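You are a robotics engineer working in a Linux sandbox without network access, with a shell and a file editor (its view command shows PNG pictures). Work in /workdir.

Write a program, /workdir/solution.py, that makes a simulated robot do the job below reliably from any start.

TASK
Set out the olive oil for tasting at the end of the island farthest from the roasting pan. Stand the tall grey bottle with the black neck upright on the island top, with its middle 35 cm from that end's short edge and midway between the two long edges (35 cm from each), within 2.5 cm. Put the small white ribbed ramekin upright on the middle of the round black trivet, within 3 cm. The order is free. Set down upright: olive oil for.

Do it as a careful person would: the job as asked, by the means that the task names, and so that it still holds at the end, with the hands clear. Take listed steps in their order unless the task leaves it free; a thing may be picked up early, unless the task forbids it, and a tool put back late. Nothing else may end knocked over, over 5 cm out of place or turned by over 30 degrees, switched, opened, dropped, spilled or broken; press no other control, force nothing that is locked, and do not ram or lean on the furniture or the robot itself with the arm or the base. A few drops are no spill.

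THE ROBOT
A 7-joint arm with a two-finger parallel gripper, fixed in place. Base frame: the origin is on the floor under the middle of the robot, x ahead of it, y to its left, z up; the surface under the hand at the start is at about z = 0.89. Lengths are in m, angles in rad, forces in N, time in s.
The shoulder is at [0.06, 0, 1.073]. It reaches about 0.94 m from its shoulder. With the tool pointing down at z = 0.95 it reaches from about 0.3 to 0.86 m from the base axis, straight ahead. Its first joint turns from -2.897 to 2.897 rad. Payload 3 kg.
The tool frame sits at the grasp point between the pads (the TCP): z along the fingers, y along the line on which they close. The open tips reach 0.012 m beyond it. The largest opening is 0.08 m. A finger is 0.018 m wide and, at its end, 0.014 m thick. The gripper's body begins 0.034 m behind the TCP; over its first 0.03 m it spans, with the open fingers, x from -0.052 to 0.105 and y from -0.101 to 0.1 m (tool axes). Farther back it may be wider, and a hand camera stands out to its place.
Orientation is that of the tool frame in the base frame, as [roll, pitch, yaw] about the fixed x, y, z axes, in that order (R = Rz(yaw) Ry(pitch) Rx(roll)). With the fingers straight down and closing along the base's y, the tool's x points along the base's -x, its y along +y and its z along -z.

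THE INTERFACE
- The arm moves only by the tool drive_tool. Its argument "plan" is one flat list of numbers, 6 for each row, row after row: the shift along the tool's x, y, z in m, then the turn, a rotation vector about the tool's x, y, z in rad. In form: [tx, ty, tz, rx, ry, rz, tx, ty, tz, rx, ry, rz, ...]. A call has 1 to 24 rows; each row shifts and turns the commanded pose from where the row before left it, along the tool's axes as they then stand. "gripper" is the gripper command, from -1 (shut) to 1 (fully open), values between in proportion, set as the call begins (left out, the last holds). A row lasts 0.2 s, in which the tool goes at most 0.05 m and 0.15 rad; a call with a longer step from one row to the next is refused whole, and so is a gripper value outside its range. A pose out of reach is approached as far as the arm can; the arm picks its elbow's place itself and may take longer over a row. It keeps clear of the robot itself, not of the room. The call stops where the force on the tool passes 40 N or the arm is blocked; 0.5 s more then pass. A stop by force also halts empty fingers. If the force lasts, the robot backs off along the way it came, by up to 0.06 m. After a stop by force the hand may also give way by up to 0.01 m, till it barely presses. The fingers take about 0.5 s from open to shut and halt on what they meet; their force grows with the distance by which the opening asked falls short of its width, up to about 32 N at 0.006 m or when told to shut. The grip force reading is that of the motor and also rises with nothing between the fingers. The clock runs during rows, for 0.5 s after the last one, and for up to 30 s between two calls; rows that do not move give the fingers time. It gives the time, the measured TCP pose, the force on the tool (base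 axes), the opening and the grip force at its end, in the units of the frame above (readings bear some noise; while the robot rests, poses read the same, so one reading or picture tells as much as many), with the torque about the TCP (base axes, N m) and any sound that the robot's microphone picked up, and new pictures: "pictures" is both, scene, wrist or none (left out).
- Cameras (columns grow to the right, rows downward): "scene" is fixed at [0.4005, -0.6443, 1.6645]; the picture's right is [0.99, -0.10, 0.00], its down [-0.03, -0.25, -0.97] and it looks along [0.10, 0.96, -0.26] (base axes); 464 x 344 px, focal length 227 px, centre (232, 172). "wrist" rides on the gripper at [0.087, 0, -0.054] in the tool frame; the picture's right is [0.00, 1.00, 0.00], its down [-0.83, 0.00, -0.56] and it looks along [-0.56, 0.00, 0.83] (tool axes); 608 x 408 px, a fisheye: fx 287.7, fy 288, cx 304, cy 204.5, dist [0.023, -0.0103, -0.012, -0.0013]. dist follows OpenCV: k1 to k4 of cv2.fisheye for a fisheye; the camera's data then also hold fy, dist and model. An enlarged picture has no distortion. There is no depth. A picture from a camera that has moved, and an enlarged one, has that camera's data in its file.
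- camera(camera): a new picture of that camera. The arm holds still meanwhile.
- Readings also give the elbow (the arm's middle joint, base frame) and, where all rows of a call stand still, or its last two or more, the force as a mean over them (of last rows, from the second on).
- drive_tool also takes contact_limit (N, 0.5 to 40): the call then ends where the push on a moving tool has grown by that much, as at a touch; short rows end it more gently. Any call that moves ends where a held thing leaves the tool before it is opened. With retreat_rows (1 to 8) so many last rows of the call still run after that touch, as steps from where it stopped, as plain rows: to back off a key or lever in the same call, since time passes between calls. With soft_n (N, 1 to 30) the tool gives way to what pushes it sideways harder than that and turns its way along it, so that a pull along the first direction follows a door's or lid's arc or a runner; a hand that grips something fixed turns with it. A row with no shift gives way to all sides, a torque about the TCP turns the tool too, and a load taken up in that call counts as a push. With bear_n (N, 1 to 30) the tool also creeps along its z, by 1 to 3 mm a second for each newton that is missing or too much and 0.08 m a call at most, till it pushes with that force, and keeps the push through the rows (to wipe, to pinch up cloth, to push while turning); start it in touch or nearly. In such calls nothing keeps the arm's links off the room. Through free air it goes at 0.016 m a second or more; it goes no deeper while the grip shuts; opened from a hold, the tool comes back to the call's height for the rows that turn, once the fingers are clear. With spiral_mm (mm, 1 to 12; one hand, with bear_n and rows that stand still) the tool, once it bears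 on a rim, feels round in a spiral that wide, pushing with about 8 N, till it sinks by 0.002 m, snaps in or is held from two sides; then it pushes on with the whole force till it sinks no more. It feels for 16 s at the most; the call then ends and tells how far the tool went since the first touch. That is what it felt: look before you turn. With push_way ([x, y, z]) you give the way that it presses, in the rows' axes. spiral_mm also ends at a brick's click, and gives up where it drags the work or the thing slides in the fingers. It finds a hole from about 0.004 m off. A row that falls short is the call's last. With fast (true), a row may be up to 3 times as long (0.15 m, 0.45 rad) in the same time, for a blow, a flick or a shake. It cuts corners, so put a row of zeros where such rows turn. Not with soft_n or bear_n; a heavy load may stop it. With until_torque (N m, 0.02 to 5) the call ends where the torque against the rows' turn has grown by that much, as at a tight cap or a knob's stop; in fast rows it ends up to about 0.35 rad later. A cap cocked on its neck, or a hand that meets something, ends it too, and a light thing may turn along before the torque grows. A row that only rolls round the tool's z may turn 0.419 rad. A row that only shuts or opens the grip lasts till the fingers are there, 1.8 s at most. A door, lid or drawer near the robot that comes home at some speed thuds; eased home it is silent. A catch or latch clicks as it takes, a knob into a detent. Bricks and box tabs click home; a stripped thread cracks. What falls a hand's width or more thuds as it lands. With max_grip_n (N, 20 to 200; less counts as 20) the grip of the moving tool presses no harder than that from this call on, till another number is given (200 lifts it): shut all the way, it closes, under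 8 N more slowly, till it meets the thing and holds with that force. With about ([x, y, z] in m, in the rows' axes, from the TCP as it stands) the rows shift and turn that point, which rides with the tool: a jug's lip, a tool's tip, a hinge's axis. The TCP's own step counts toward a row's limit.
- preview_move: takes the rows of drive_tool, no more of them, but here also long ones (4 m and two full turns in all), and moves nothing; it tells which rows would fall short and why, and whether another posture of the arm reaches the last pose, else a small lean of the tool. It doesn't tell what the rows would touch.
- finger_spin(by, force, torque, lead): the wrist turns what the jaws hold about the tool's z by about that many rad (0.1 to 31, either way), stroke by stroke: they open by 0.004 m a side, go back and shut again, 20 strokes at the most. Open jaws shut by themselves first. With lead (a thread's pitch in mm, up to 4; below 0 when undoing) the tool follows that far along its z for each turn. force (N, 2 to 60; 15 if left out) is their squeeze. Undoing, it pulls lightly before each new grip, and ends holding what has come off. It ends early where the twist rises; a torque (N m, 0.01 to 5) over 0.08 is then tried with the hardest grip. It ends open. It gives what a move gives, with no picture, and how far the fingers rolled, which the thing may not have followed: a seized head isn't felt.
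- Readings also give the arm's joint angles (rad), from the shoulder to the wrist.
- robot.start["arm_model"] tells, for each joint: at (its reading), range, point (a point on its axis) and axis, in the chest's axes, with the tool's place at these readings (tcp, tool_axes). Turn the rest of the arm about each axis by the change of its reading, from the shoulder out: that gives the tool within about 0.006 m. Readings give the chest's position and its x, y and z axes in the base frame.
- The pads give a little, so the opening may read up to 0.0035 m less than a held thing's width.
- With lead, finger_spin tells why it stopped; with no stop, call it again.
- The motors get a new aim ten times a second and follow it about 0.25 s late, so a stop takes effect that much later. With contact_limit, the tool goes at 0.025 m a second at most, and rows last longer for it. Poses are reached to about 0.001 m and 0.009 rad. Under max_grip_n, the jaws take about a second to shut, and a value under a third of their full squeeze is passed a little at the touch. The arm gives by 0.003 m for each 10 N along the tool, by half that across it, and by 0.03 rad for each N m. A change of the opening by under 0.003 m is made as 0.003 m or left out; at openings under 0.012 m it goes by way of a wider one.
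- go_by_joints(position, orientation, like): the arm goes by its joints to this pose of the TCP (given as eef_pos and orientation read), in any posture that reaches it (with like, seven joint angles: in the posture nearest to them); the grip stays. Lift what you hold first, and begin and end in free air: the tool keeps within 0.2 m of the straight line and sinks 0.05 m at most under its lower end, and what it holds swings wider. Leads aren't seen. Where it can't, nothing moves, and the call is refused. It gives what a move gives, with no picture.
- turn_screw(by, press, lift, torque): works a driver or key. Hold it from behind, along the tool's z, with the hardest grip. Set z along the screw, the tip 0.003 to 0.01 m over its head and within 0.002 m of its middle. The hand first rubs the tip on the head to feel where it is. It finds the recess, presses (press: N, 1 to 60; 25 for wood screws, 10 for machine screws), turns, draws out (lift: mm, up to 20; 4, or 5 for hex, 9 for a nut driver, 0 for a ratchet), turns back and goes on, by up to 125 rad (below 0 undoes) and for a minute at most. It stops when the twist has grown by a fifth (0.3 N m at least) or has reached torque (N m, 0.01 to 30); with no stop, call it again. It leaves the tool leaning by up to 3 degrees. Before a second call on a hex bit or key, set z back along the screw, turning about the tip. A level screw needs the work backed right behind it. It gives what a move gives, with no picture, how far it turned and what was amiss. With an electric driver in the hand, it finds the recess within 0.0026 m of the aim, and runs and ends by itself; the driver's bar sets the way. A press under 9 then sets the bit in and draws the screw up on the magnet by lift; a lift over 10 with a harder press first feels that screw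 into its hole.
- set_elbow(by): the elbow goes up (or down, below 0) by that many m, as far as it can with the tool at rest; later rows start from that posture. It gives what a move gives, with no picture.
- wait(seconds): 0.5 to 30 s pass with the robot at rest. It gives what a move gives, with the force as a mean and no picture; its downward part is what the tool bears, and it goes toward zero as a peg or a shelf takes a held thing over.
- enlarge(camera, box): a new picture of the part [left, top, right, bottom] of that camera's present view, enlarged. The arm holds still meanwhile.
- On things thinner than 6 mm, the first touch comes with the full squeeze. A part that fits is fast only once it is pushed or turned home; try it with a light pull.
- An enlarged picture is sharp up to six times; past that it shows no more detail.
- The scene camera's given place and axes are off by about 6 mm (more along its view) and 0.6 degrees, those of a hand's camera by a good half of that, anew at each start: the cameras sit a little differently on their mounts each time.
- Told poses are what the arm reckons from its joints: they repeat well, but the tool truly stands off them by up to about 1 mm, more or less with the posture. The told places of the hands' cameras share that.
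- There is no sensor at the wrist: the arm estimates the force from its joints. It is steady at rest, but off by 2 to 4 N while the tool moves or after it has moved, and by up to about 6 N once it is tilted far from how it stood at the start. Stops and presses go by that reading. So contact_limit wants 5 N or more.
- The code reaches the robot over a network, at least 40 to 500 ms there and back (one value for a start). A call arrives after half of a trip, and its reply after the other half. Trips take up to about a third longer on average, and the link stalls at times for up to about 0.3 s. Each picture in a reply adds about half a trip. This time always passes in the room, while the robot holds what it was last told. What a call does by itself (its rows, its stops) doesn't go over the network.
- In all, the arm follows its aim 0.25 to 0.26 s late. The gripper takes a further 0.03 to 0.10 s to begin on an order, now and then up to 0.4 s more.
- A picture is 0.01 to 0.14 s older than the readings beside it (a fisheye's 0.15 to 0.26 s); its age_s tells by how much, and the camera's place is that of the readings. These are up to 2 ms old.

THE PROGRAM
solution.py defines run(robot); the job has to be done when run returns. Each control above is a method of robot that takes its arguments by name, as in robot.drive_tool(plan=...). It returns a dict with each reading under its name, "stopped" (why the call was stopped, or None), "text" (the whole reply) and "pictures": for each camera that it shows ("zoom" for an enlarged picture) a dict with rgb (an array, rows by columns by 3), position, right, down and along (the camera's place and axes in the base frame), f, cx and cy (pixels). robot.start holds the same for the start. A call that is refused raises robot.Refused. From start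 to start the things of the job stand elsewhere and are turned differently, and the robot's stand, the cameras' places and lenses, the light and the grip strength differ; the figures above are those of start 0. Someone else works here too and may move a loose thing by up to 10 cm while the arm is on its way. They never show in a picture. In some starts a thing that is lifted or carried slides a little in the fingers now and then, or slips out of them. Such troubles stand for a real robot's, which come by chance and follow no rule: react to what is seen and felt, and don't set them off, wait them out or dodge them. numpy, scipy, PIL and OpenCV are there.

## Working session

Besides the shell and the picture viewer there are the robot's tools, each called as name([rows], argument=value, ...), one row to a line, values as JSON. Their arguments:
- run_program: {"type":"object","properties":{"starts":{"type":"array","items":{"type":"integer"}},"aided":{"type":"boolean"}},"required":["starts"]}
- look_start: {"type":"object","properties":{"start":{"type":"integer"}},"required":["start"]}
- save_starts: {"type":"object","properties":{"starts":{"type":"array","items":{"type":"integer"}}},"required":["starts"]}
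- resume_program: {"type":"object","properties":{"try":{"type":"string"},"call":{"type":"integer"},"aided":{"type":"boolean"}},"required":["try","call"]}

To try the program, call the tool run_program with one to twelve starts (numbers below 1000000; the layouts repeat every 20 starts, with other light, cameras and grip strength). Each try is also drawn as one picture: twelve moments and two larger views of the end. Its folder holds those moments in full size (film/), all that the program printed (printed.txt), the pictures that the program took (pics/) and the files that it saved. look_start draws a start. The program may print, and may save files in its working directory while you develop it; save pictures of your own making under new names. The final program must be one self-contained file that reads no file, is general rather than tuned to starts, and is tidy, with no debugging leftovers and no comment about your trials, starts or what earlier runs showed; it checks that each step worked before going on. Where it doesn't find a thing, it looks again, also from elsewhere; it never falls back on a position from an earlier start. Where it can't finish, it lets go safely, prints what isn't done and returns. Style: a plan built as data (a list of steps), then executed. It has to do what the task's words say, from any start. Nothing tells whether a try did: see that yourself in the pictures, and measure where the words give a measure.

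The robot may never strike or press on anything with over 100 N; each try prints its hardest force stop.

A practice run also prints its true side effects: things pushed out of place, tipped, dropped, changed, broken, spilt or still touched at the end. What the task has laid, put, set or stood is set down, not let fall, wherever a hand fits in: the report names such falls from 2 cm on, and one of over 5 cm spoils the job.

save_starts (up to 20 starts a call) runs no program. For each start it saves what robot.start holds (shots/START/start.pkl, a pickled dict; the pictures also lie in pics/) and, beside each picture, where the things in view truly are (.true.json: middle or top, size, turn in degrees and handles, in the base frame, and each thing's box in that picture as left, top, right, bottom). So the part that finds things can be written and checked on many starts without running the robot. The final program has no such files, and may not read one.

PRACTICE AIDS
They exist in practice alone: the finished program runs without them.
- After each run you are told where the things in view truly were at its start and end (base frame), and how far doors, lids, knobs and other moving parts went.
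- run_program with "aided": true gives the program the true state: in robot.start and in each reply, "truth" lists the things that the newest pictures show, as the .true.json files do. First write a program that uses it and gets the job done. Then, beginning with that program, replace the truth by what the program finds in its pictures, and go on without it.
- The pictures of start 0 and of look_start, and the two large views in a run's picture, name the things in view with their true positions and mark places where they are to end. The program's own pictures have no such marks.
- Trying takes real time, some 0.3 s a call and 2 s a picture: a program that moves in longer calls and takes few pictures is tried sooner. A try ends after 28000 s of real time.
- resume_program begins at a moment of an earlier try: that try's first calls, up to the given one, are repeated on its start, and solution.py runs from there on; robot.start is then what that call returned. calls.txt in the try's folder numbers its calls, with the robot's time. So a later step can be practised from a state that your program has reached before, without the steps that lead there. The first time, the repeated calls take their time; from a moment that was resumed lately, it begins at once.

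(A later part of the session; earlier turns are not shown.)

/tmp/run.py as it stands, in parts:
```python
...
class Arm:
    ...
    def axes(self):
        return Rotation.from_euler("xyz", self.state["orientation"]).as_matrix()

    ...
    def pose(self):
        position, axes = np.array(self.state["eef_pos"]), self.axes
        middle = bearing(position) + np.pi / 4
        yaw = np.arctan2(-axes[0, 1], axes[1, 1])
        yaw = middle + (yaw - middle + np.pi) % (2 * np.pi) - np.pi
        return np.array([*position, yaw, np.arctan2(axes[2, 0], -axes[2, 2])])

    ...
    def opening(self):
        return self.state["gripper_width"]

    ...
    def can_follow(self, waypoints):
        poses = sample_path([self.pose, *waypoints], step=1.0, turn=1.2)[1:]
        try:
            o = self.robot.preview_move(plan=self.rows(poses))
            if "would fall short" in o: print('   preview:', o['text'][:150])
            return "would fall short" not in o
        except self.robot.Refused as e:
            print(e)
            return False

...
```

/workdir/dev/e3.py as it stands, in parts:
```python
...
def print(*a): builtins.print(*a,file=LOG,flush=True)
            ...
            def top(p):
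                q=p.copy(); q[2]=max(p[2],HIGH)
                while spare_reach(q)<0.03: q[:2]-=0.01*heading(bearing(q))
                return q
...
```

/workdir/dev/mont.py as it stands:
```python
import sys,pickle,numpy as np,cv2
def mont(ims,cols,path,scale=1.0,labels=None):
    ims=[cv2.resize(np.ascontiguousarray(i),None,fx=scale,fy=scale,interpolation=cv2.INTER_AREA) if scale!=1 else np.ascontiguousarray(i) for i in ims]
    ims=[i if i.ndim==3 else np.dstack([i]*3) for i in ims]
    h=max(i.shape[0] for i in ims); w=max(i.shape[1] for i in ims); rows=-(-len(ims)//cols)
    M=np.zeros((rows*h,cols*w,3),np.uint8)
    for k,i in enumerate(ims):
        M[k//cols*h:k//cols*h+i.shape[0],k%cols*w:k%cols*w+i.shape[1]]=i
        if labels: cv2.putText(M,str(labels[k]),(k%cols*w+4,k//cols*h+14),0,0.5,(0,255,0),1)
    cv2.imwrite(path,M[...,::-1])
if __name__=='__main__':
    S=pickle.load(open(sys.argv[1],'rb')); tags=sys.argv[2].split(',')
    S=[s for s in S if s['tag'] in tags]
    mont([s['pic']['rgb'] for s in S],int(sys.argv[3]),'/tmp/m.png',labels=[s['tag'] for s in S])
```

View /tmp/m.png

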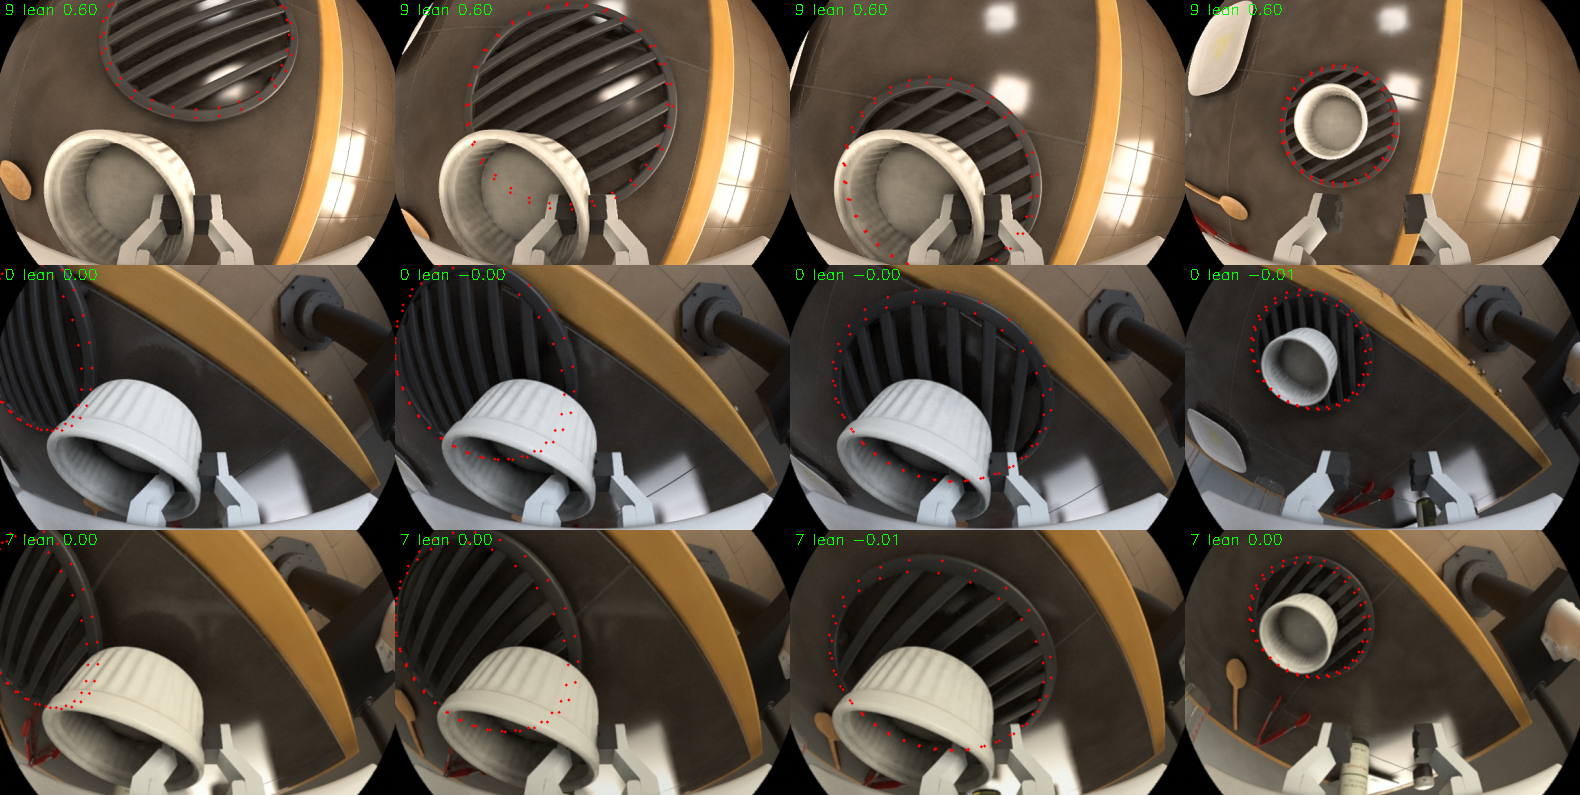

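```bash
cd /workdir; cat > dev/part1.py <<'EOF'
"""Sets out the olive oil for tasting.

The hand camera finds the island's end, the bottle, the ramekin and the trivet by matching their
outlines. Each thing is carried just above the surface and watched on the way, so that a slide or
a slip ends with it standing on the top, from where it is taken up anew.

A hand pose is (x, y, z, yaw, lean): yaw turns the downward hand about the vertical, and lean tips
it about the line on which the fingers close. A thing's state is (x, y, height, slope x, slope y):
the middle of its foot, its height over the island top, and how its axis slopes.
"""
from collections import Counter
from dataclasses import dataclass

import cv2
import numpy as np
from scipy.optimize import least_squares
from scipy.spatial.transform import Rotation

# The island and the job.
TOP = 0.89
ISLAND_WIDTH, TRIM = 0.70, 0.034
INNER = ISLAND_WIDTH / 2 - TRIM
FROM_END = 0.35
TRIVET_HEIGHT = 0.018

# The robot.
UP = np.array([0.0, 0.0, 1.0])
SHOULDER = np.array([0.06, 0.0, 1.073])
UPPER_ARM, FOREARM = 0.3266, 0.3928
WRIST_BACK, WRIST_SIDE = 0.207, 0.088
HAND_BOXES = np.array([[[-0.052, -0.102, -0.13], [0.04, 0.102, -0.034]],
                       [[0.0, -0.035, -0.11], [0.11, 0.035, -0.034]],
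                       [[-0.012, -0.06, -0.034], [0.012, 0.06, 0.012]]])
FINGER_BOXES = (((-0.011, 0.011), (-0.002, 0.018), (-0.012, 0.013)),
                ((-0.012, 0.012), (0.004, 0.028), (-0.022, -0.002)),
                ((-0.013, 0.013), (0.0, 0.032), (-0.045, -0.018)))
MOUNT_SPREAD = np.array([0.003] * 3 + [0.005] * 3)
WRIST_TURNS = np.arange(-1.6, 3.41, 0.2)
HIGH = TOP + 0.36


@dataclass(frozen=True)
class Thing:
    """A round thing: its outline, and how it is handled."""
    name: str
    radius: float
    rings: tuple              # (height, radius, arc in degrees from the side that faces the camera)
    sides: tuple              # (from height, to height, radius)
    detail: float             # size of the finest edges worth looking at
    sure: float               # match at which it counts as seen
    grip_height: float = 0.0  # where the TCP goes, over the foot
    grip_out: float = 0.0     # ... and out from the axis
    opening: float = 0.0      # of the fingers on the way in and out
    leans: tuple = ()         # of the hand, best first
    lift: float = 0.0         # over the surface while carried
    hop: float = 0.0          # carried between two looks
    tolerance: float = 0.0


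BOTTLE = Thing("bottle", 0.029,
               rings=((0.002, 0.029, (-80, 80)), (0.208, 0.029, (-130, 130)), (0.231, 0.0143, (-80, 80)),
                      (0.26, 0.0138, (-80, 80)), (0.28, 0.0128, (0, 360))),
               sides=((0.0, 0.208, 0.029), (0.231, 0.26, 0.0143), (0.26, 0.28, 0.013)),
               detail=0.0004, sure=0.28, grip_height=0.255, opening=0.08, leans=(0.35, 0.5, 0.15),
               lift=0.015, hop=0.03, tolerance=0.012)
RAMEKIN = Thing("ramekin", 0.045,
                rings=((0.0455, 0.0447, (60, 300)), (0.045, 0.0398, (-80, 80)), (0.001, 0.042, (-50, 50))),
                sides=(), detail=0.0007, sure=0.36, grip_height=0.031, grip_out=0.041, opening=0.036,
                leans=(0.3, 0.45, 0.15, 0.0, 0.6), lift=0.018, hop=0.04, tolerance=0.015)
TRIVET = Thing("trivet", 0.09, rings=((0.013, 0.0895, (0, 360)), (0.016, 0.082, (0, 360))),
               sides=(), detail=0.0012, sure=0.30)


class Setback(Exception):
    """A step didn't work."""


# ---------------------------------------------------------------- geometry

def length(v):
    return np.linalg.norm(v, axis=-1)


def unit(v):
    return v / (length(v)[..., None] + 1e-12)


def dot(a, b):
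    return np.sum(a * b, axis=-1)


def heading(angle):
    return np.stack([np.cos(angle), np.sin(angle)], axis=-1)


def across(angle):
    return heading(angle + np.pi / 2)


def bearing(point):
    return np.arctan2(point[..., 1] - SHOULDER[1], point[..., 0] - SHOULDER[0])


def grid(xs, ys):
    return np.stack(np.meshgrid(xs, ys), axis=-1)


def at_height(xy, height=0.0):
    return np.concatenate([xy, np.full(np.shape(xy)[:-1] + (1,), TOP + height)], axis=-1)


def tool_axes(pose):
    yaw, lean = pose[..., 3], pose[..., 4]
    x = np.stack([-np.cos(yaw) * np.cos(lean), -np.sin(yaw) * np.cos(lean), np.sin(lean)], axis=-1)
    y = np.stack([-np.sin(yaw), np.cos(yaw), 0 * yaw], axis=-1)
    return np.stack([x, y, np.cross(x, y)], axis=-1)


def raised(pose, by):
    return pose + np.array([0, 0, by, 0, 0])


def sample_path(waypoints, step, turn):
    poses = [waypoints[0]]
    for a, b in zip(waypoints, waypoints[1:]):
        count = max(length(b[:3] - a[:3]) / step, length(b[3:] - a[3:]) / turn, 1)
        poses.extend(np.linspace(a, b, int(np.ceil(count)) + 1)[1:])
    return np.array(poses)


def arm_joints(poses):
    """Where the hand's hub, the wrist and the (raised) elbow are at these poses."""
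    along = tool_axes(poses)[..., 2]
    hub = poses[..., :3] - WRIST_BACK * along
    elbow = SHOULDER
    for _ in range(2):
        back = elbow - hub
        wrist = hub + WRIST_SIDE * unit(back - dot(back, along)[..., None] * along)
        span, ahead = length(wrist - SHOULDER)[..., None], unit(wrist - SHOULDER)
        out = np.clip((UPPER_ARM ** 2 - FOREARM ** 2 + span ** 2) / (2 * span), -UPPER_ARM, UPPER_ARM)
        elbow = SHOULDER + out * ahead + np.sqrt(UPPER_ARM ** 2 - out ** 2) * unit(UP - ahead[..., 2:] * ahead)
    return hub, wrist, elbow


def spare_reach(poses):
    return UPPER_ARM + FOREARM - length(arm_joints(poses)[1] - SHOULDER)


def within_reach(pose):
    """The pose, drawn in toward the shoulder as far as the arm's length demands."""
    pose = pose.copy()
    for _ in range(60):
        if spare_reach(pose) < 0.015:
            pose[:2] -= 0.005 * heading(bearing(pose))
    return pose


def bottle_gap(poses, foot):
    """The room between the standing bottle and the hand and forearm at these poses."""
    heights = np.linspace(0.02, 0.27, 11)
    points = at_height(foot[:2]) + heights[:, None] * UP
    axes = tool_axes(poses)
    local = (points - poses[..., None, :3]) @ axes
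    gaps = [length(local - np.clip(local, low, high)) for low, high in HAND_BOXES]
    hub, wrist, elbow = arm_joints(poses)
    along = axes[..., 2]
    for a, b, radius in ((hub + 0.08 * along, hub - 0.04 * along, 0.06), (hub, wrist, 0.075), (wrist, elbow, 0.085)):
        a, link = a[..., None, :], (b - a)[..., None, :]
        share = np.clip(dot(points - a, link) / dot(link, link), 0, 1)
        gaps.append(length(points - a - share[..., None] * link) - radius)
    return (np.min(gaps, axis=0) - np.where(heights < 0.22, BOTTLE.radius, 0.015)).min(axis=-1)


# ---------------------------------------------------------------- the arm

class Arm:
    def __init__(self, robot):
        self.robot = robot
        self.state = robot.start

    @property
    def axes(self):
        return Rotation.from_euler("xyz", self.state["orientation"]).as_matrix()

    @property
    def pose(self):
        """The hand's pose, with the yaw counted within the range of the last joint."""
        position, axes = np.array(self.state["eef_pos"]), self.axes
        middle = bearing(position) + np.pi / 4
        yaw = middle + (np.arctan2(-axes[0, 1], axes[1, 1]) - middle + np.pi) % (2 * np.pi) - np.pi
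        return np.array([*position, yaw, np.arctan2(axes[2, 0], -axes[2, 2])])

    @property
    def opening(self):
        return self.state["gripper_width"]

    def rows(self, poses):
        position, axes, rows = self.pose[:3], self.axes, []
        for pose, next_axes in zip(poses, tool_axes(poses)):
            rows += [*(axes.T @ (pose[:3] - position)), *Rotation.from_matrix(axes.T @ next_axes).as_rotvec()]
            position, axes = pose[:3], next_axes
        return [float(value) for value in rows]

    def can_follow(self, waypoints):
        poses = sample_path([self.pose, *waypoints], step=1.0, turn=1.2)[1:]
        try:
            return "would fall short" not in self.robot.preview_move(plan=self.rows(poses))
        except self.robot.Refused:
            return False

    def move(self, waypoints, step=0.035, turn=0.12, **options):
        """Goes through the waypoints in straight lines, and tells whether it got there."""
        poses = sample_path([self.pose, *waypoints], step, turn)[1:]
        for first in range(0, len(poses), 24):
            part = poses[first:first + 24]
            self.state = self.robot.drive_tool(plan=self.rows(part), **options)
            miss = self.pose - part[-1]
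            if self.state["stopped"] or length(miss[:3]) > 0.008 or length(miss[3:]) > 0.06:
                return False
        return True

    def feel_down(self, depth):
        """Lowers the hand slowly, and tells whether it touched something on the way."""
        self.move([raised(self.pose, -depth)], step=0.004, contact_limit=5)
        return bool(self.state["stopped"])

    def set_fingers(self, opening):
        self.state = self.robot.drive_tool(plan=[0.0] * 6, gripper=opening / 0.04 - 1)


# ---------------------------------------------------------------- pictures

class View:
    """A picture of the fisheye hand camera. mount is the shared correction of the camera's told place."""

    def __init__(self, picture, mount, arm):
        self.picture, self.mount = picture, mount
        self.told_axes = np.stack([picture["right"], picture["down"], picture["along"]], axis=1)
        self.focal = np.array([picture["f"], picture["fy"]])
        self.middle = np.array([picture["cx"], picture["cy"]]) - 0.5
        self.rgb = cv2.GaussianBlur(picture["rgb"].astype(np.float32), (0, 0), 0.8)
        self.clear = np.zeros(self.rgb.shape[:2], np.float32)
        self.crests, self.fields = {}, {}
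        self.mask_hand(arm)

    def distort(self, angle):
        k, square = self.picture["dist"], angle * angle
        return angle * (1 + square * (k[0] + square * (k[1] + square * (k[2] + square * k[3]))))

    def placed(self, mount=None):
        mount = self.mount if mount is None else mount
        return (self.picture["position"] + self.told_axes @ mount[:3],
                self.told_axes @ Rotation.from_rotvec(mount[3:]).as_matrix())

    def project(self, points):
        position, axes = self.placed()
        local = (points - position) @ axes
        sideways = np.hypot(local[..., 0], local[..., 1]) + 1e-9
        scale = self.distort(np.minimum(np.arctan2(sideways, local[..., 2]), 1.4)) / sideways
        return (self.middle + self.focal * local[..., :2] * scale[..., None]).astype(np.float32)

    def on_top(self, pixels, mount):
        """Where the rays through these pixels meet the island top."""
        position, axes = self.placed(mount)
        flat, angles = (pixels - self.middle) / self.focal, np.linspace(0, 1.3, 200)
        angle = np.interp(length(flat), self.distort(angles), angles)[..., None]
        rays = np.concatenate([unit(flat) * np.sin(angle), np.cos(angle)], axis=-1) @ axes.T
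        return (position + rays * (TOP - position[2]) / rays[..., 2:])[..., :2]

    def sample(self, image, points):
        pixels = self.project(points)
        return cv2.remap(image, pixels[..., 0], pixels[..., 1], cv2.INTER_LINEAR)

    def hide(self, points):
        """Leaves out what these points enclose in the picture."""
        cv2.fillConvexPoly(self.clear, cv2.convexHull(self.project(points).astype(np.int32)), 0)
        self.fields.clear()

    def hide_thing(self, thing, state):
        foot, axis = state[:3] + TOP * UP, unit(np.append(state[3:], 1.0))
        circle = np.cross(axis, np.pad(heading(np.linspace(0, 2 * np.pi, 24)), ((0, 0), (0, 1))))
        self.hide(np.vstack([foot + height * axis + (radius + 0.004) * circle for height, radius, _ in thing.rings]))

    def mask_hand(self, arm):
        height, width = self.clear.shape
        tcp, tool = arm.pose[:3], arm.axes
        cv2.circle(self.clear, (width // 2, height // 2), width // 2 - 10, 1, -1)
        self.clear[:3] = self.clear[-3:] = 0
        for side in (-1, 1):
            for xs, ys, zs in FINGER_BOXES:
                self.hide(tcp + np.array([[x, side * (y + arm.opening / 2), z] for x in xs for y in ys for z in zs]) @ tool.T)
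        body = tcp + np.array([[0.018, y, -0.032] for y in np.linspace(-0.13, 0.13, 21)]) @ tool.T
        cv2.fillPoly(self.clear, [np.vstack([self.project(body), [[width, height], [0, height]]]).astype(np.int32)], 0)

    def edge_crests(self, scale):
        """Thinned edges as (cos, sin) of twice their direction, nearly free of their contrast."""
        if scale not in self.crests:
            tone = np.log(cv2.GaussianBlur(self.picture["rgb"].astype(np.float32), (0, 0), 0.8 * scale) + 15)
            gx, gy = cv2.Sobel(tone, cv2.CV_32F, 1, 0), cv2.Sobel(tone, cv2.CV_32F, 0, 1)
            energy, cos2, sin2 = dot(gx, gx) + dot(gy, gy), dot(gx, gx) - dot(gy, gy), 2 * dot(gx, gy)
            pixels = grid(np.arange(energy.shape[1]), np.arange(energy.shape[0]))
            normal = heading(np.arctan2(sin2, cos2) / 2)
            beside = [cv2.remap(energy, (pixels + s * normal).astype(np.float32), None, cv2.INTER_LINEAR) for s in (-1, 1)]
            weight = (energy >= np.maximum(*beside)) / (energy + 6 * np.median(energy[self.clear > 0]) + 1e-9)
            self.crests[scale] = np.dstack([cos2 * weight, sin2 * weight]).astype(np.float32)
        return self.crests[scale]

    def edge_field(self, scale, blur):
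        if (scale, blur) not in self.fields:
            edges = cv2.GaussianBlur(self.edge_crests(scale) * self.clear[..., None], (0, 0), scale * blur)
            self.fields[scale, blur] = np.dstack([2.2 * scale * blur * edges, self.clear])
        return self.fields[scale, blur]


# ---------------------------------------------------------------- finding the island

@dataclass
class Island:
    """The middle of the short edge in reach, and the way that the island runs from there."""
    end: np.ndarray
    angle: float

    def to_base(self, local):
        return self.end + np.asarray(local) @ np.stack([heading(self.angle), across(self.angle)])

    def to_local(self, xy):
        return (xy - self.end) @ np.stack([heading(self.angle), across(self.angle)], axis=1)


def trim_step(view, points, inward):
    """How clearly the wooden trim gives way to the dark top at these points, going inward."""
    sides = [at_height(points + shift * inward) for shift in (-0.007, 0.007)]
    outer, inner = (view.sample(view.rgb, side) for side in sides)
    seen = np.minimum(*(view.sample(view.clear, side) for side in sides)) > 0.99
    warmer = (outer[..., 0] - outer[..., 2]) - (inner[..., 0] - inner[..., 2])
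    return warmer / (outer[..., 0] + 20) * (outer[..., 0] > 1.4 * inner[..., 0]) * seen


def rough_island(views):
    """Lets the trim's edge points vote for two long edges and the short one; None if one is missing."""
    cell = 0.008
    plane = SHOULDER[:2] + grid(*[np.arange(-1.2, 1.2, cell)] * 2)
    points, normals = [], []
    for view in views:
        flat = view.sample(view.rgb, at_height(plane))
        warmth = cv2.GaussianBlur(flat[..., 0] - flat[..., 2], (0, 0), 1)
        inward = -unit(np.dstack([cv2.Sobel(warmth, cv2.CV_32F, 1, 0), cv2.Sobel(warmth, cv2.CV_32F, 0, 1)]))
        hits = trim_step(view, plane, inward) > 0.25
        points.append(plane[hits])
        normals.append(inward[hits])
    points, normals = np.vstack(points), np.vstack(normals)
    bins = np.arange(-1.6, 1.6, cell)

    def votes(values):
        return np.convolve(np.histogram(values, bins)[0], [1, 1, 1], "same")

    best, island = 0, None
    for angle in np.radians(np.arange(360)):
        u, v, facing = points @ heading(angle), points @ across(angle), normals @ across(angle)
        both_long = votes(v[facing > 0.97] + INNER) * votes(v[facing < -0.97] - INNER)
        middle = bins[np.argmax(both_long)] + cell / 2
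        on_long = (np.abs(np.abs(v - middle) - INNER) < 2 * cell) & (np.abs(facing) > 0.97)
        if both_long.max() < 1000 or not on_long.any():
            continue
        at_end = (u < np.percentile(u[on_long], 2) + 0.03) & (np.abs(v - middle) < INNER)
        short = votes(u[at_end & (normals @ heading(angle) > 0.97)] - TRIM)
        if short.max() > 25 and both_long.max() * short.max() > best:
            best = both_long.max() * short.max()
            island = Island((bins[np.argmax(short)] + cell / 2) * heading(angle) + middle * across(angle), angle)
    return island


def trim_marks(view, island):
    """Pixels on the trim's inner edge, each with its place and normal on the island and its uncertainty."""
    lengthwise, crosswise = np.arange(0.06, 1.2, 0.015), np.arange(-0.29, 0.3, 0.012)
    local = np.vstack([grid(lengthwise, [-INNER])[0], grid(lengthwise, [INNER])[0], grid([TRIM], crosswise)[:, 0]])
    inward = np.repeat([[0, 1], [0, -1], [1, 0]], [len(lengthwise)] * 2 + [len(crosswise)], axis=0)
    lines = island.to_base(local[:, None] + np.arange(-0.025, 0.025, 0.0005)[:, None] * inward[:, None])
    normal = island.to_base(inward) - island.end
    red = cv2.GaussianBlur(view.sample(view.rgb, at_height(lines))[..., 0], (0, 0), 3, sigmaY=0.01)
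    fall = -np.gradient(red, axis=1) * (trim_step(view, lines, normal[:, None]) > 0.2)
    peak = fall.max(axis=1)
    weights = np.clip(fall - 0.6 * peak[:, None], 0, None) + 1e-9
    found = (weights[..., None] * lines).sum(axis=1) / weights.sum(axis=1)[:, None]
    pixels = view.project(at_height(found))
    along, over = (view.project(at_height(found + 0.002 * way)) - pixels for way in (normal[:, ::-1] * [1, -1], normal))
    pixel_size = 0.002 / (np.abs(dot(over, unit(along)[:, ::-1] * [1, -1])) + 1e-6)
    keep = peak > 0
    return pixels[keep], local[keep], inward[keep], np.hypot(0.0007, 0.7 * pixel_size[keep])


def fit_island(views, island, mount):
    """Fits the island's edges and the camera's mounting error together, and returns both."""
    marks = [(view, *trim_marks(view, island)) for view in views]

    def misfit(x):
        trial = Island(x[:2], x[2])
        return np.concatenate([x[3:] / MOUNT_SPREAD] + [
            dot(trial.to_local(view.on_top(pixels, x[3:])) - local, inward) / spread
            for view, pixels, local, inward, spread in marks])

    x = least_squares(misfit, [*island.end, island.angle, *mount], loss="soft_l1", x_scale=0.01).x
    return Island(x[:2], x[2]), x[3:]


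class Clutter:
    """The other things that lie on this end of the island: whatever is bright from most sides."""
    CELL = 0.005

    def __init__(self, views, island):
        self.island = island
        local = grid(np.arange(0, 1.2, self.CELL), np.arange(-0.35, 0.35, self.CELL))
        points = at_height(island.to_base(local), 0.035)
        inside = (local[..., 0] > TRIM + 0.025) & (np.abs(local[..., 1]) < INNER - 0.025)
        seen, bright, gaudy = np.zeros((3,) + inside.shape)
        for view in views:
            colour, clear = view.sample(view.rgb, points), inside & (view.sample(view.clear, points) > 0.99)
            if clear.any():
                value = colour.max(axis=-1)
                light = clear & (value > 1.6 * np.median(value[clear]))
                seen, bright = seen + clear, bright + light
                gaudy += light & (colour.min(axis=-1) < 0.5 * value)
        taken = cv2.morphologyEx(((bright >= 2) & (bright > 0.6 * seen)).astype(np.uint8), cv2.MORPH_OPEN, np.ones((2, 2)))
        self.distances = cv2.distanceTransform(1 - taken, cv2.DIST_L2, 5) * self.CELL
        self.holds_pan = np.sum((gaudy > 0.5 * seen) & (local[..., 0] < 0.8)) * self.CELL ** 2 > 0.05

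    def distance(self, xy):
        cells = np.rint((self.island.to_local(xy) + [0, 0.35]) / self.CELL).astype(int)
        cells = np.clip(cells, 0, np.array(self.distances.shape[::-1]) - 1)
        return self.distances[cells[..., 1], cells[..., 0]]


# ---------------------------------------------------------------- finding the things

def outline(thing, states, eye):
    """The lines that the thing shows to a camera at eye, for each of the states."""
    foot = (states[:, :3] + TOP * UP)[:, None]
    axis = unit(np.column_stack([states[:, 3:], np.ones(len(states))]))[:, None]
    to_eye = eye - foot - dot(eye - foot, axis)[..., None] * axis
    front = unit(to_eye)
    side = np.cross(axis, front)

    def point(height, radius, angle):
        return foot + height * axis + radius * (np.cos(angle) * front + np.sin(angle) * side)

    lines = []
    for height, radius, (start, end) in thing.rings:
        angles = np.radians(np.linspace(start, end, 2 + (end - start) // (12 if radius > 0.035 else 25)))
        lines.append(point(height, radius, angles[:, None]))
    for low, high, radius in thing.sides:
        heights = np.linspace(low, high, 3 + int((high - low) / 0.025))[:, None]
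        graze = np.arccos(np.minimum(radius / length(to_eye)[..., None], 1))
        lines += [point(heights, radius, graze), point(heights, radius, -graze)]
    return lines


def match(view, thing, states, scale, blur):
    """For each state, the shares of its outline that lie on edges and that are in view."""
    field = view.edge_field(scale, blur)
    agree, seen, total = 0, 0, 0
    for line in outline(thing, states, view.placed()[0]):
        pixels = view.project(line)
        step = np.diff(pixels, axis=1)
        middle = pixels[:, 1:] - step / 2
        found = cv2.remap(field, middle[..., 0], middle[..., 1], cv2.INTER_LINEAR)
        weight = np.sqrt(length(step))
        tx, ty = np.moveaxis(unit(step), -1, 0)
        agree = agree + dot(weight, (ty * ty - tx * tx) * found[..., 0] - 2 * tx * ty * found[..., 1])
        seen, total = seen + dot(weight, found[..., 2]), total + weight.sum(axis=-1)
    return np.array([agree, seen]) / (total + 1e-9)


def score(views, thing, states, blur):
    agree, seen = 0, 0
    centre = states[:, :3].mean(axis=0) + (TOP + thing.grip_height) * UP
    for view in views:
        scale = int(np.clip(round(thing.detail * view.focal[0] / length(centre - view.placed()[0])), 1, 4))
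        shares = np.hstack([match(view, thing, states[k:k + 4000], scale, blur) for k in range(0, len(states), 4000)])
        agree, seen = agree + shares[0], seen + shares[1]
    return agree / (seen + 0.25)


def refine(views, thing, state, moves, blur=2.5):
    """The best match within the given rows of moves from state, and its score."""
    offsets = np.random.default_rng(0).uniform(-1, 1, (12 ** len(moves), len(moves))) @ moves
    offsets[0] = 0
    for size, share in ((1.0, 1.0), (0.45, 0.6), (0.2, 0.4), (0.08, 0.4)):
        states = state + size * offsets
        scores = score(views, thing, states, share * blur)
        state = states[np.argmax(scores)]
    return state, scores.max()


def search(views, thing, states):
    """The best match among and near these states, and its score."""
    scores, found = score(views, thing, states, 2.5), []
    for _ in range(6):
        best = states[np.argmax(scores)]
        found.append(refine(views, thing, best, 0.004 * np.eye(5)[:2]))
        scores[length(states[:, :2] - best[:2]) < 0.012] = -1
    return max(found, key=lambda pair: pair[1])


class Hold:
    """How a thing sat in the fingers when they shut on it."""

    def __init__(self, thing, pose, foot):
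        self.thing = thing
        self.ahead, self.aside = dot(foot[:2] - pose[:2], np.array([heading(pose[3]), across(pose[3])]))

    def offset(self, yaw):
        return np.append(self.ahead * heading(yaw) + self.aside * across(yaw), -self.thing.grip_height)

    def pose_for(self, xy, height, yaw, lean):
        return np.array([*(at_height(xy, height) - self.offset(yaw)), yaw, lean])

    def measure(self, view, pose):
        """The held thing's state, how far it has slid down, and how well that matches the picture."""
        offset = self.offset(pose[3])
        unslid = np.array([*(pose[:3] + offset - TOP * UP), 0, 0])
        swings = [np.array([*np.cross(spin, offset), *np.cross(spin, UP)[:2]]) for spin in 0.13 * np.eye(3)[:2]]
        slide = np.array([0, 0, -0.016, 0, 0])
        state, quality = refine([view], self.thing, unslid + 0.7 * slide, np.array([slide, *swings]), blur=4.0)
        return state, unslid[2] - state[2] - offset[:2] @ state[3:], quality
EOF
cat > dev/data.py <<'EOF'
import pickle,glob,sys,time,types
sys.path.insert(0,'/workdir/dev')
from mont import mont
np.set_printoptions(precision=3,suppress=True,linewidth=170)
def runs(pat='runs/00[45]_start*/shots.pkl'):
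    for f in sorted(glob.glob(pat)):
        S=pickle.load(open(f,'rb'))
        isl=[s['truth']['island near end'] for s in S if 'island near end' in s['truth']][0]
        ya=np.radians(isl['yaw']+90); org=np.array(isl['top'][:2])-0.42*heading(ya)-0.10*heading(ya+np.pi/2)
        yield f.split('/')[1],[s for s in S if s['tag']!='start_scene'],Island(org,ya)
def mk(s,mount): return View(s['pic'],mount,types.SimpleNamespace(pose=s['pose'],axes=s['axes'],opening=s['w']))
def tp(s,n):
    t=s['truth'][n]; return np.array(t.get('centre',t.get('top')))
def st(xy,h=0): return np.column_stack([xy,np.tile([h,0,0],(len(xy),1))])
EOF
cat > /tmp/t.py <<'EOF'
M=pickle.load(open('/tmp/mounts.pkl','rb')); R={'b':[],'r':[],'t':[]}
for name,S,true in runs():
    m=M[name][0]
    for i,s in enumerate(S):
        k=s['tag'][0]
        if s['tag'][2:] in('grip','lift','carry','down') and s['w']>0.002:
            n,sh={'b':('olive oil bottle',BOTTLE),'r':('ramekin',RAMEKIN)}[k]; t=s['truth'][n]; c=tp(s,n); v=mk(s,m)
            if s['tag'][2:]=='grip':
                f,q=refine([v],sh,np.array([*c[:2]+0.002,0,0,0]),0.007*np.eye(5)[:2],4.0); hold=Hold(sh,s['pose'],f)
            state,slide,sc=hold.measure(v,s['pose'])
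            cen=state[:3]+TOP*UP+unit(np.append(state[3:],1))*(0.14 if k=='b' else 0.023)
            R[k].append([int(name[9:]),i,*((cen-c)*1000),np.degrees(length(state[3:]))-t['tilt'],sc,t['tilt'],slide*1000])
            if k=='r':
                v.hide_thing(sh,state)
                tv=tp(s,'trivet')[:2]; pl=tv+0.0013+grid(*[np.arange(-0.12,0.12,0.004)]*2).reshape(-1,2)
                seen=match(v,TRIVET,st(tv[None]),1,2.5)[1][0]
                fd=search([v],TRIVET,st(pl)); fb=search([v],TRIVET,st(pl[length(pl-tv)>0.03]))
                R['t'].append([int(name[9:]),i,length(c[:2]-tv)*1000,seen,length(fd[0][:2]-tv)*1000,fd[1],fb[1],s['pose'][4]])
np.set_printoptions(precision=2)
for k in 'br':
    A=np.array(R[k]); print(k,len(A),'mean',A[:,2:8].mean(0),'std',A[:,2:8].std(0),'max',np.abs(A[:,2:6]).max(0),'minscore',A[:,6].min())
    print(np.sort(np.round(A[:,8]).astype(int)))
A=np.array(R['t'])
for lo,hi in((0,.1),(.1,.3),(.3,.5),(.5,1.1)):
    B=A[(A[:,3]>=lo)&(A[:,3]<hi)]; g=B[:,4]<9
    print(lo,hi,len(B),'good',g.sum(),np.percentile(B[g,5],[0,10,50]) if g.any() else '','false',np.percentile(B[:,6],[50,90,100]),'err',np.percentile(B[g,4],[50,100]) if g.any() else '')
EOF
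cat dev/part1.py dev/data.py /tmp/t.py > /tmp/run.py; time python3 /tmp/run.py
```

```text
b 106 mean [ 0.03 -1.12  0.45  0.39  0.51  0.58] std [1.22 1.13 2.51 0.68 0.04 1.36] max [ 2.84  3.74 13.55  3.96] minscore 0.35729295015335083
[-2 -2 -2 -2 -2 -2 -2 -2 -1 -1 -1 -1 -1 -1 -1 -1 -1 -1  0  0  0  0  0  0  0  0  0  0  0  0  0  0  0  0  0  0  0  0  0  0  0  0  0  0  0  0  0  0  0  1  1  1  1  1  1  1
  1  1  1  1  1  2  2  2  2  2  2  2  2  2  2  2  2  2  3  3  3  3  3  3  4  4  5  5  5  5  6  6  7  8  9  9  9 10 10 11 11 11 12 13 13 14 15 15 15 15]
r 114 mean [-0.4  -1.14 -0.29  0.55  0.61  3.3 ] std [0.9  1.95 1.61 1.47 0.05 1.3 ] max [2.15 6.23 5.83 4.6 ] minscore 0.46263986825942993
[-3 -3 -3 -3 -3 -3 -3 -3 -2 -2 -2 -2 -2 -2 -2 -2 -2 -2 -2 -1 -1 -1 -1 -1 -1 -1 -1 -1 -1 -1 -1 -1 -1  0  0  0  0  0  0  0  0  0  0  0  0  0  0  0  0  0  0  0  0  0  1  1
  1  1  1  1  1  1  1  1  1  1  1  1  1  1  1  1  1  1  1  1  1  1  1  1  1  1  1  1  1  1  1  1  1  1  2  2  2  2  2  2  2  2  2  2  3  3  4  4  5  5  5 15 16 17 17 23
 26 29]
0 0.1 52 good 0  false [0.03 0.1  0.22] err 
0.1 0.3 14 good 9 [0.22 0.25 0.31] false [0.23 0.27 0.27] err [3.03 8.82]
0.3 0.5 22 good 18 [0.28 0.31 0.36] false [0.24 0.28 0.33] err [2.6  5.79]
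0.5 1.1 26 good 25 [0.28 0.3  0.34] false [0.19 0.24 0.3 ] err [2.39 4.13]
real	0m49.369s
user	0m45.696s
sys	0m1.218s
```

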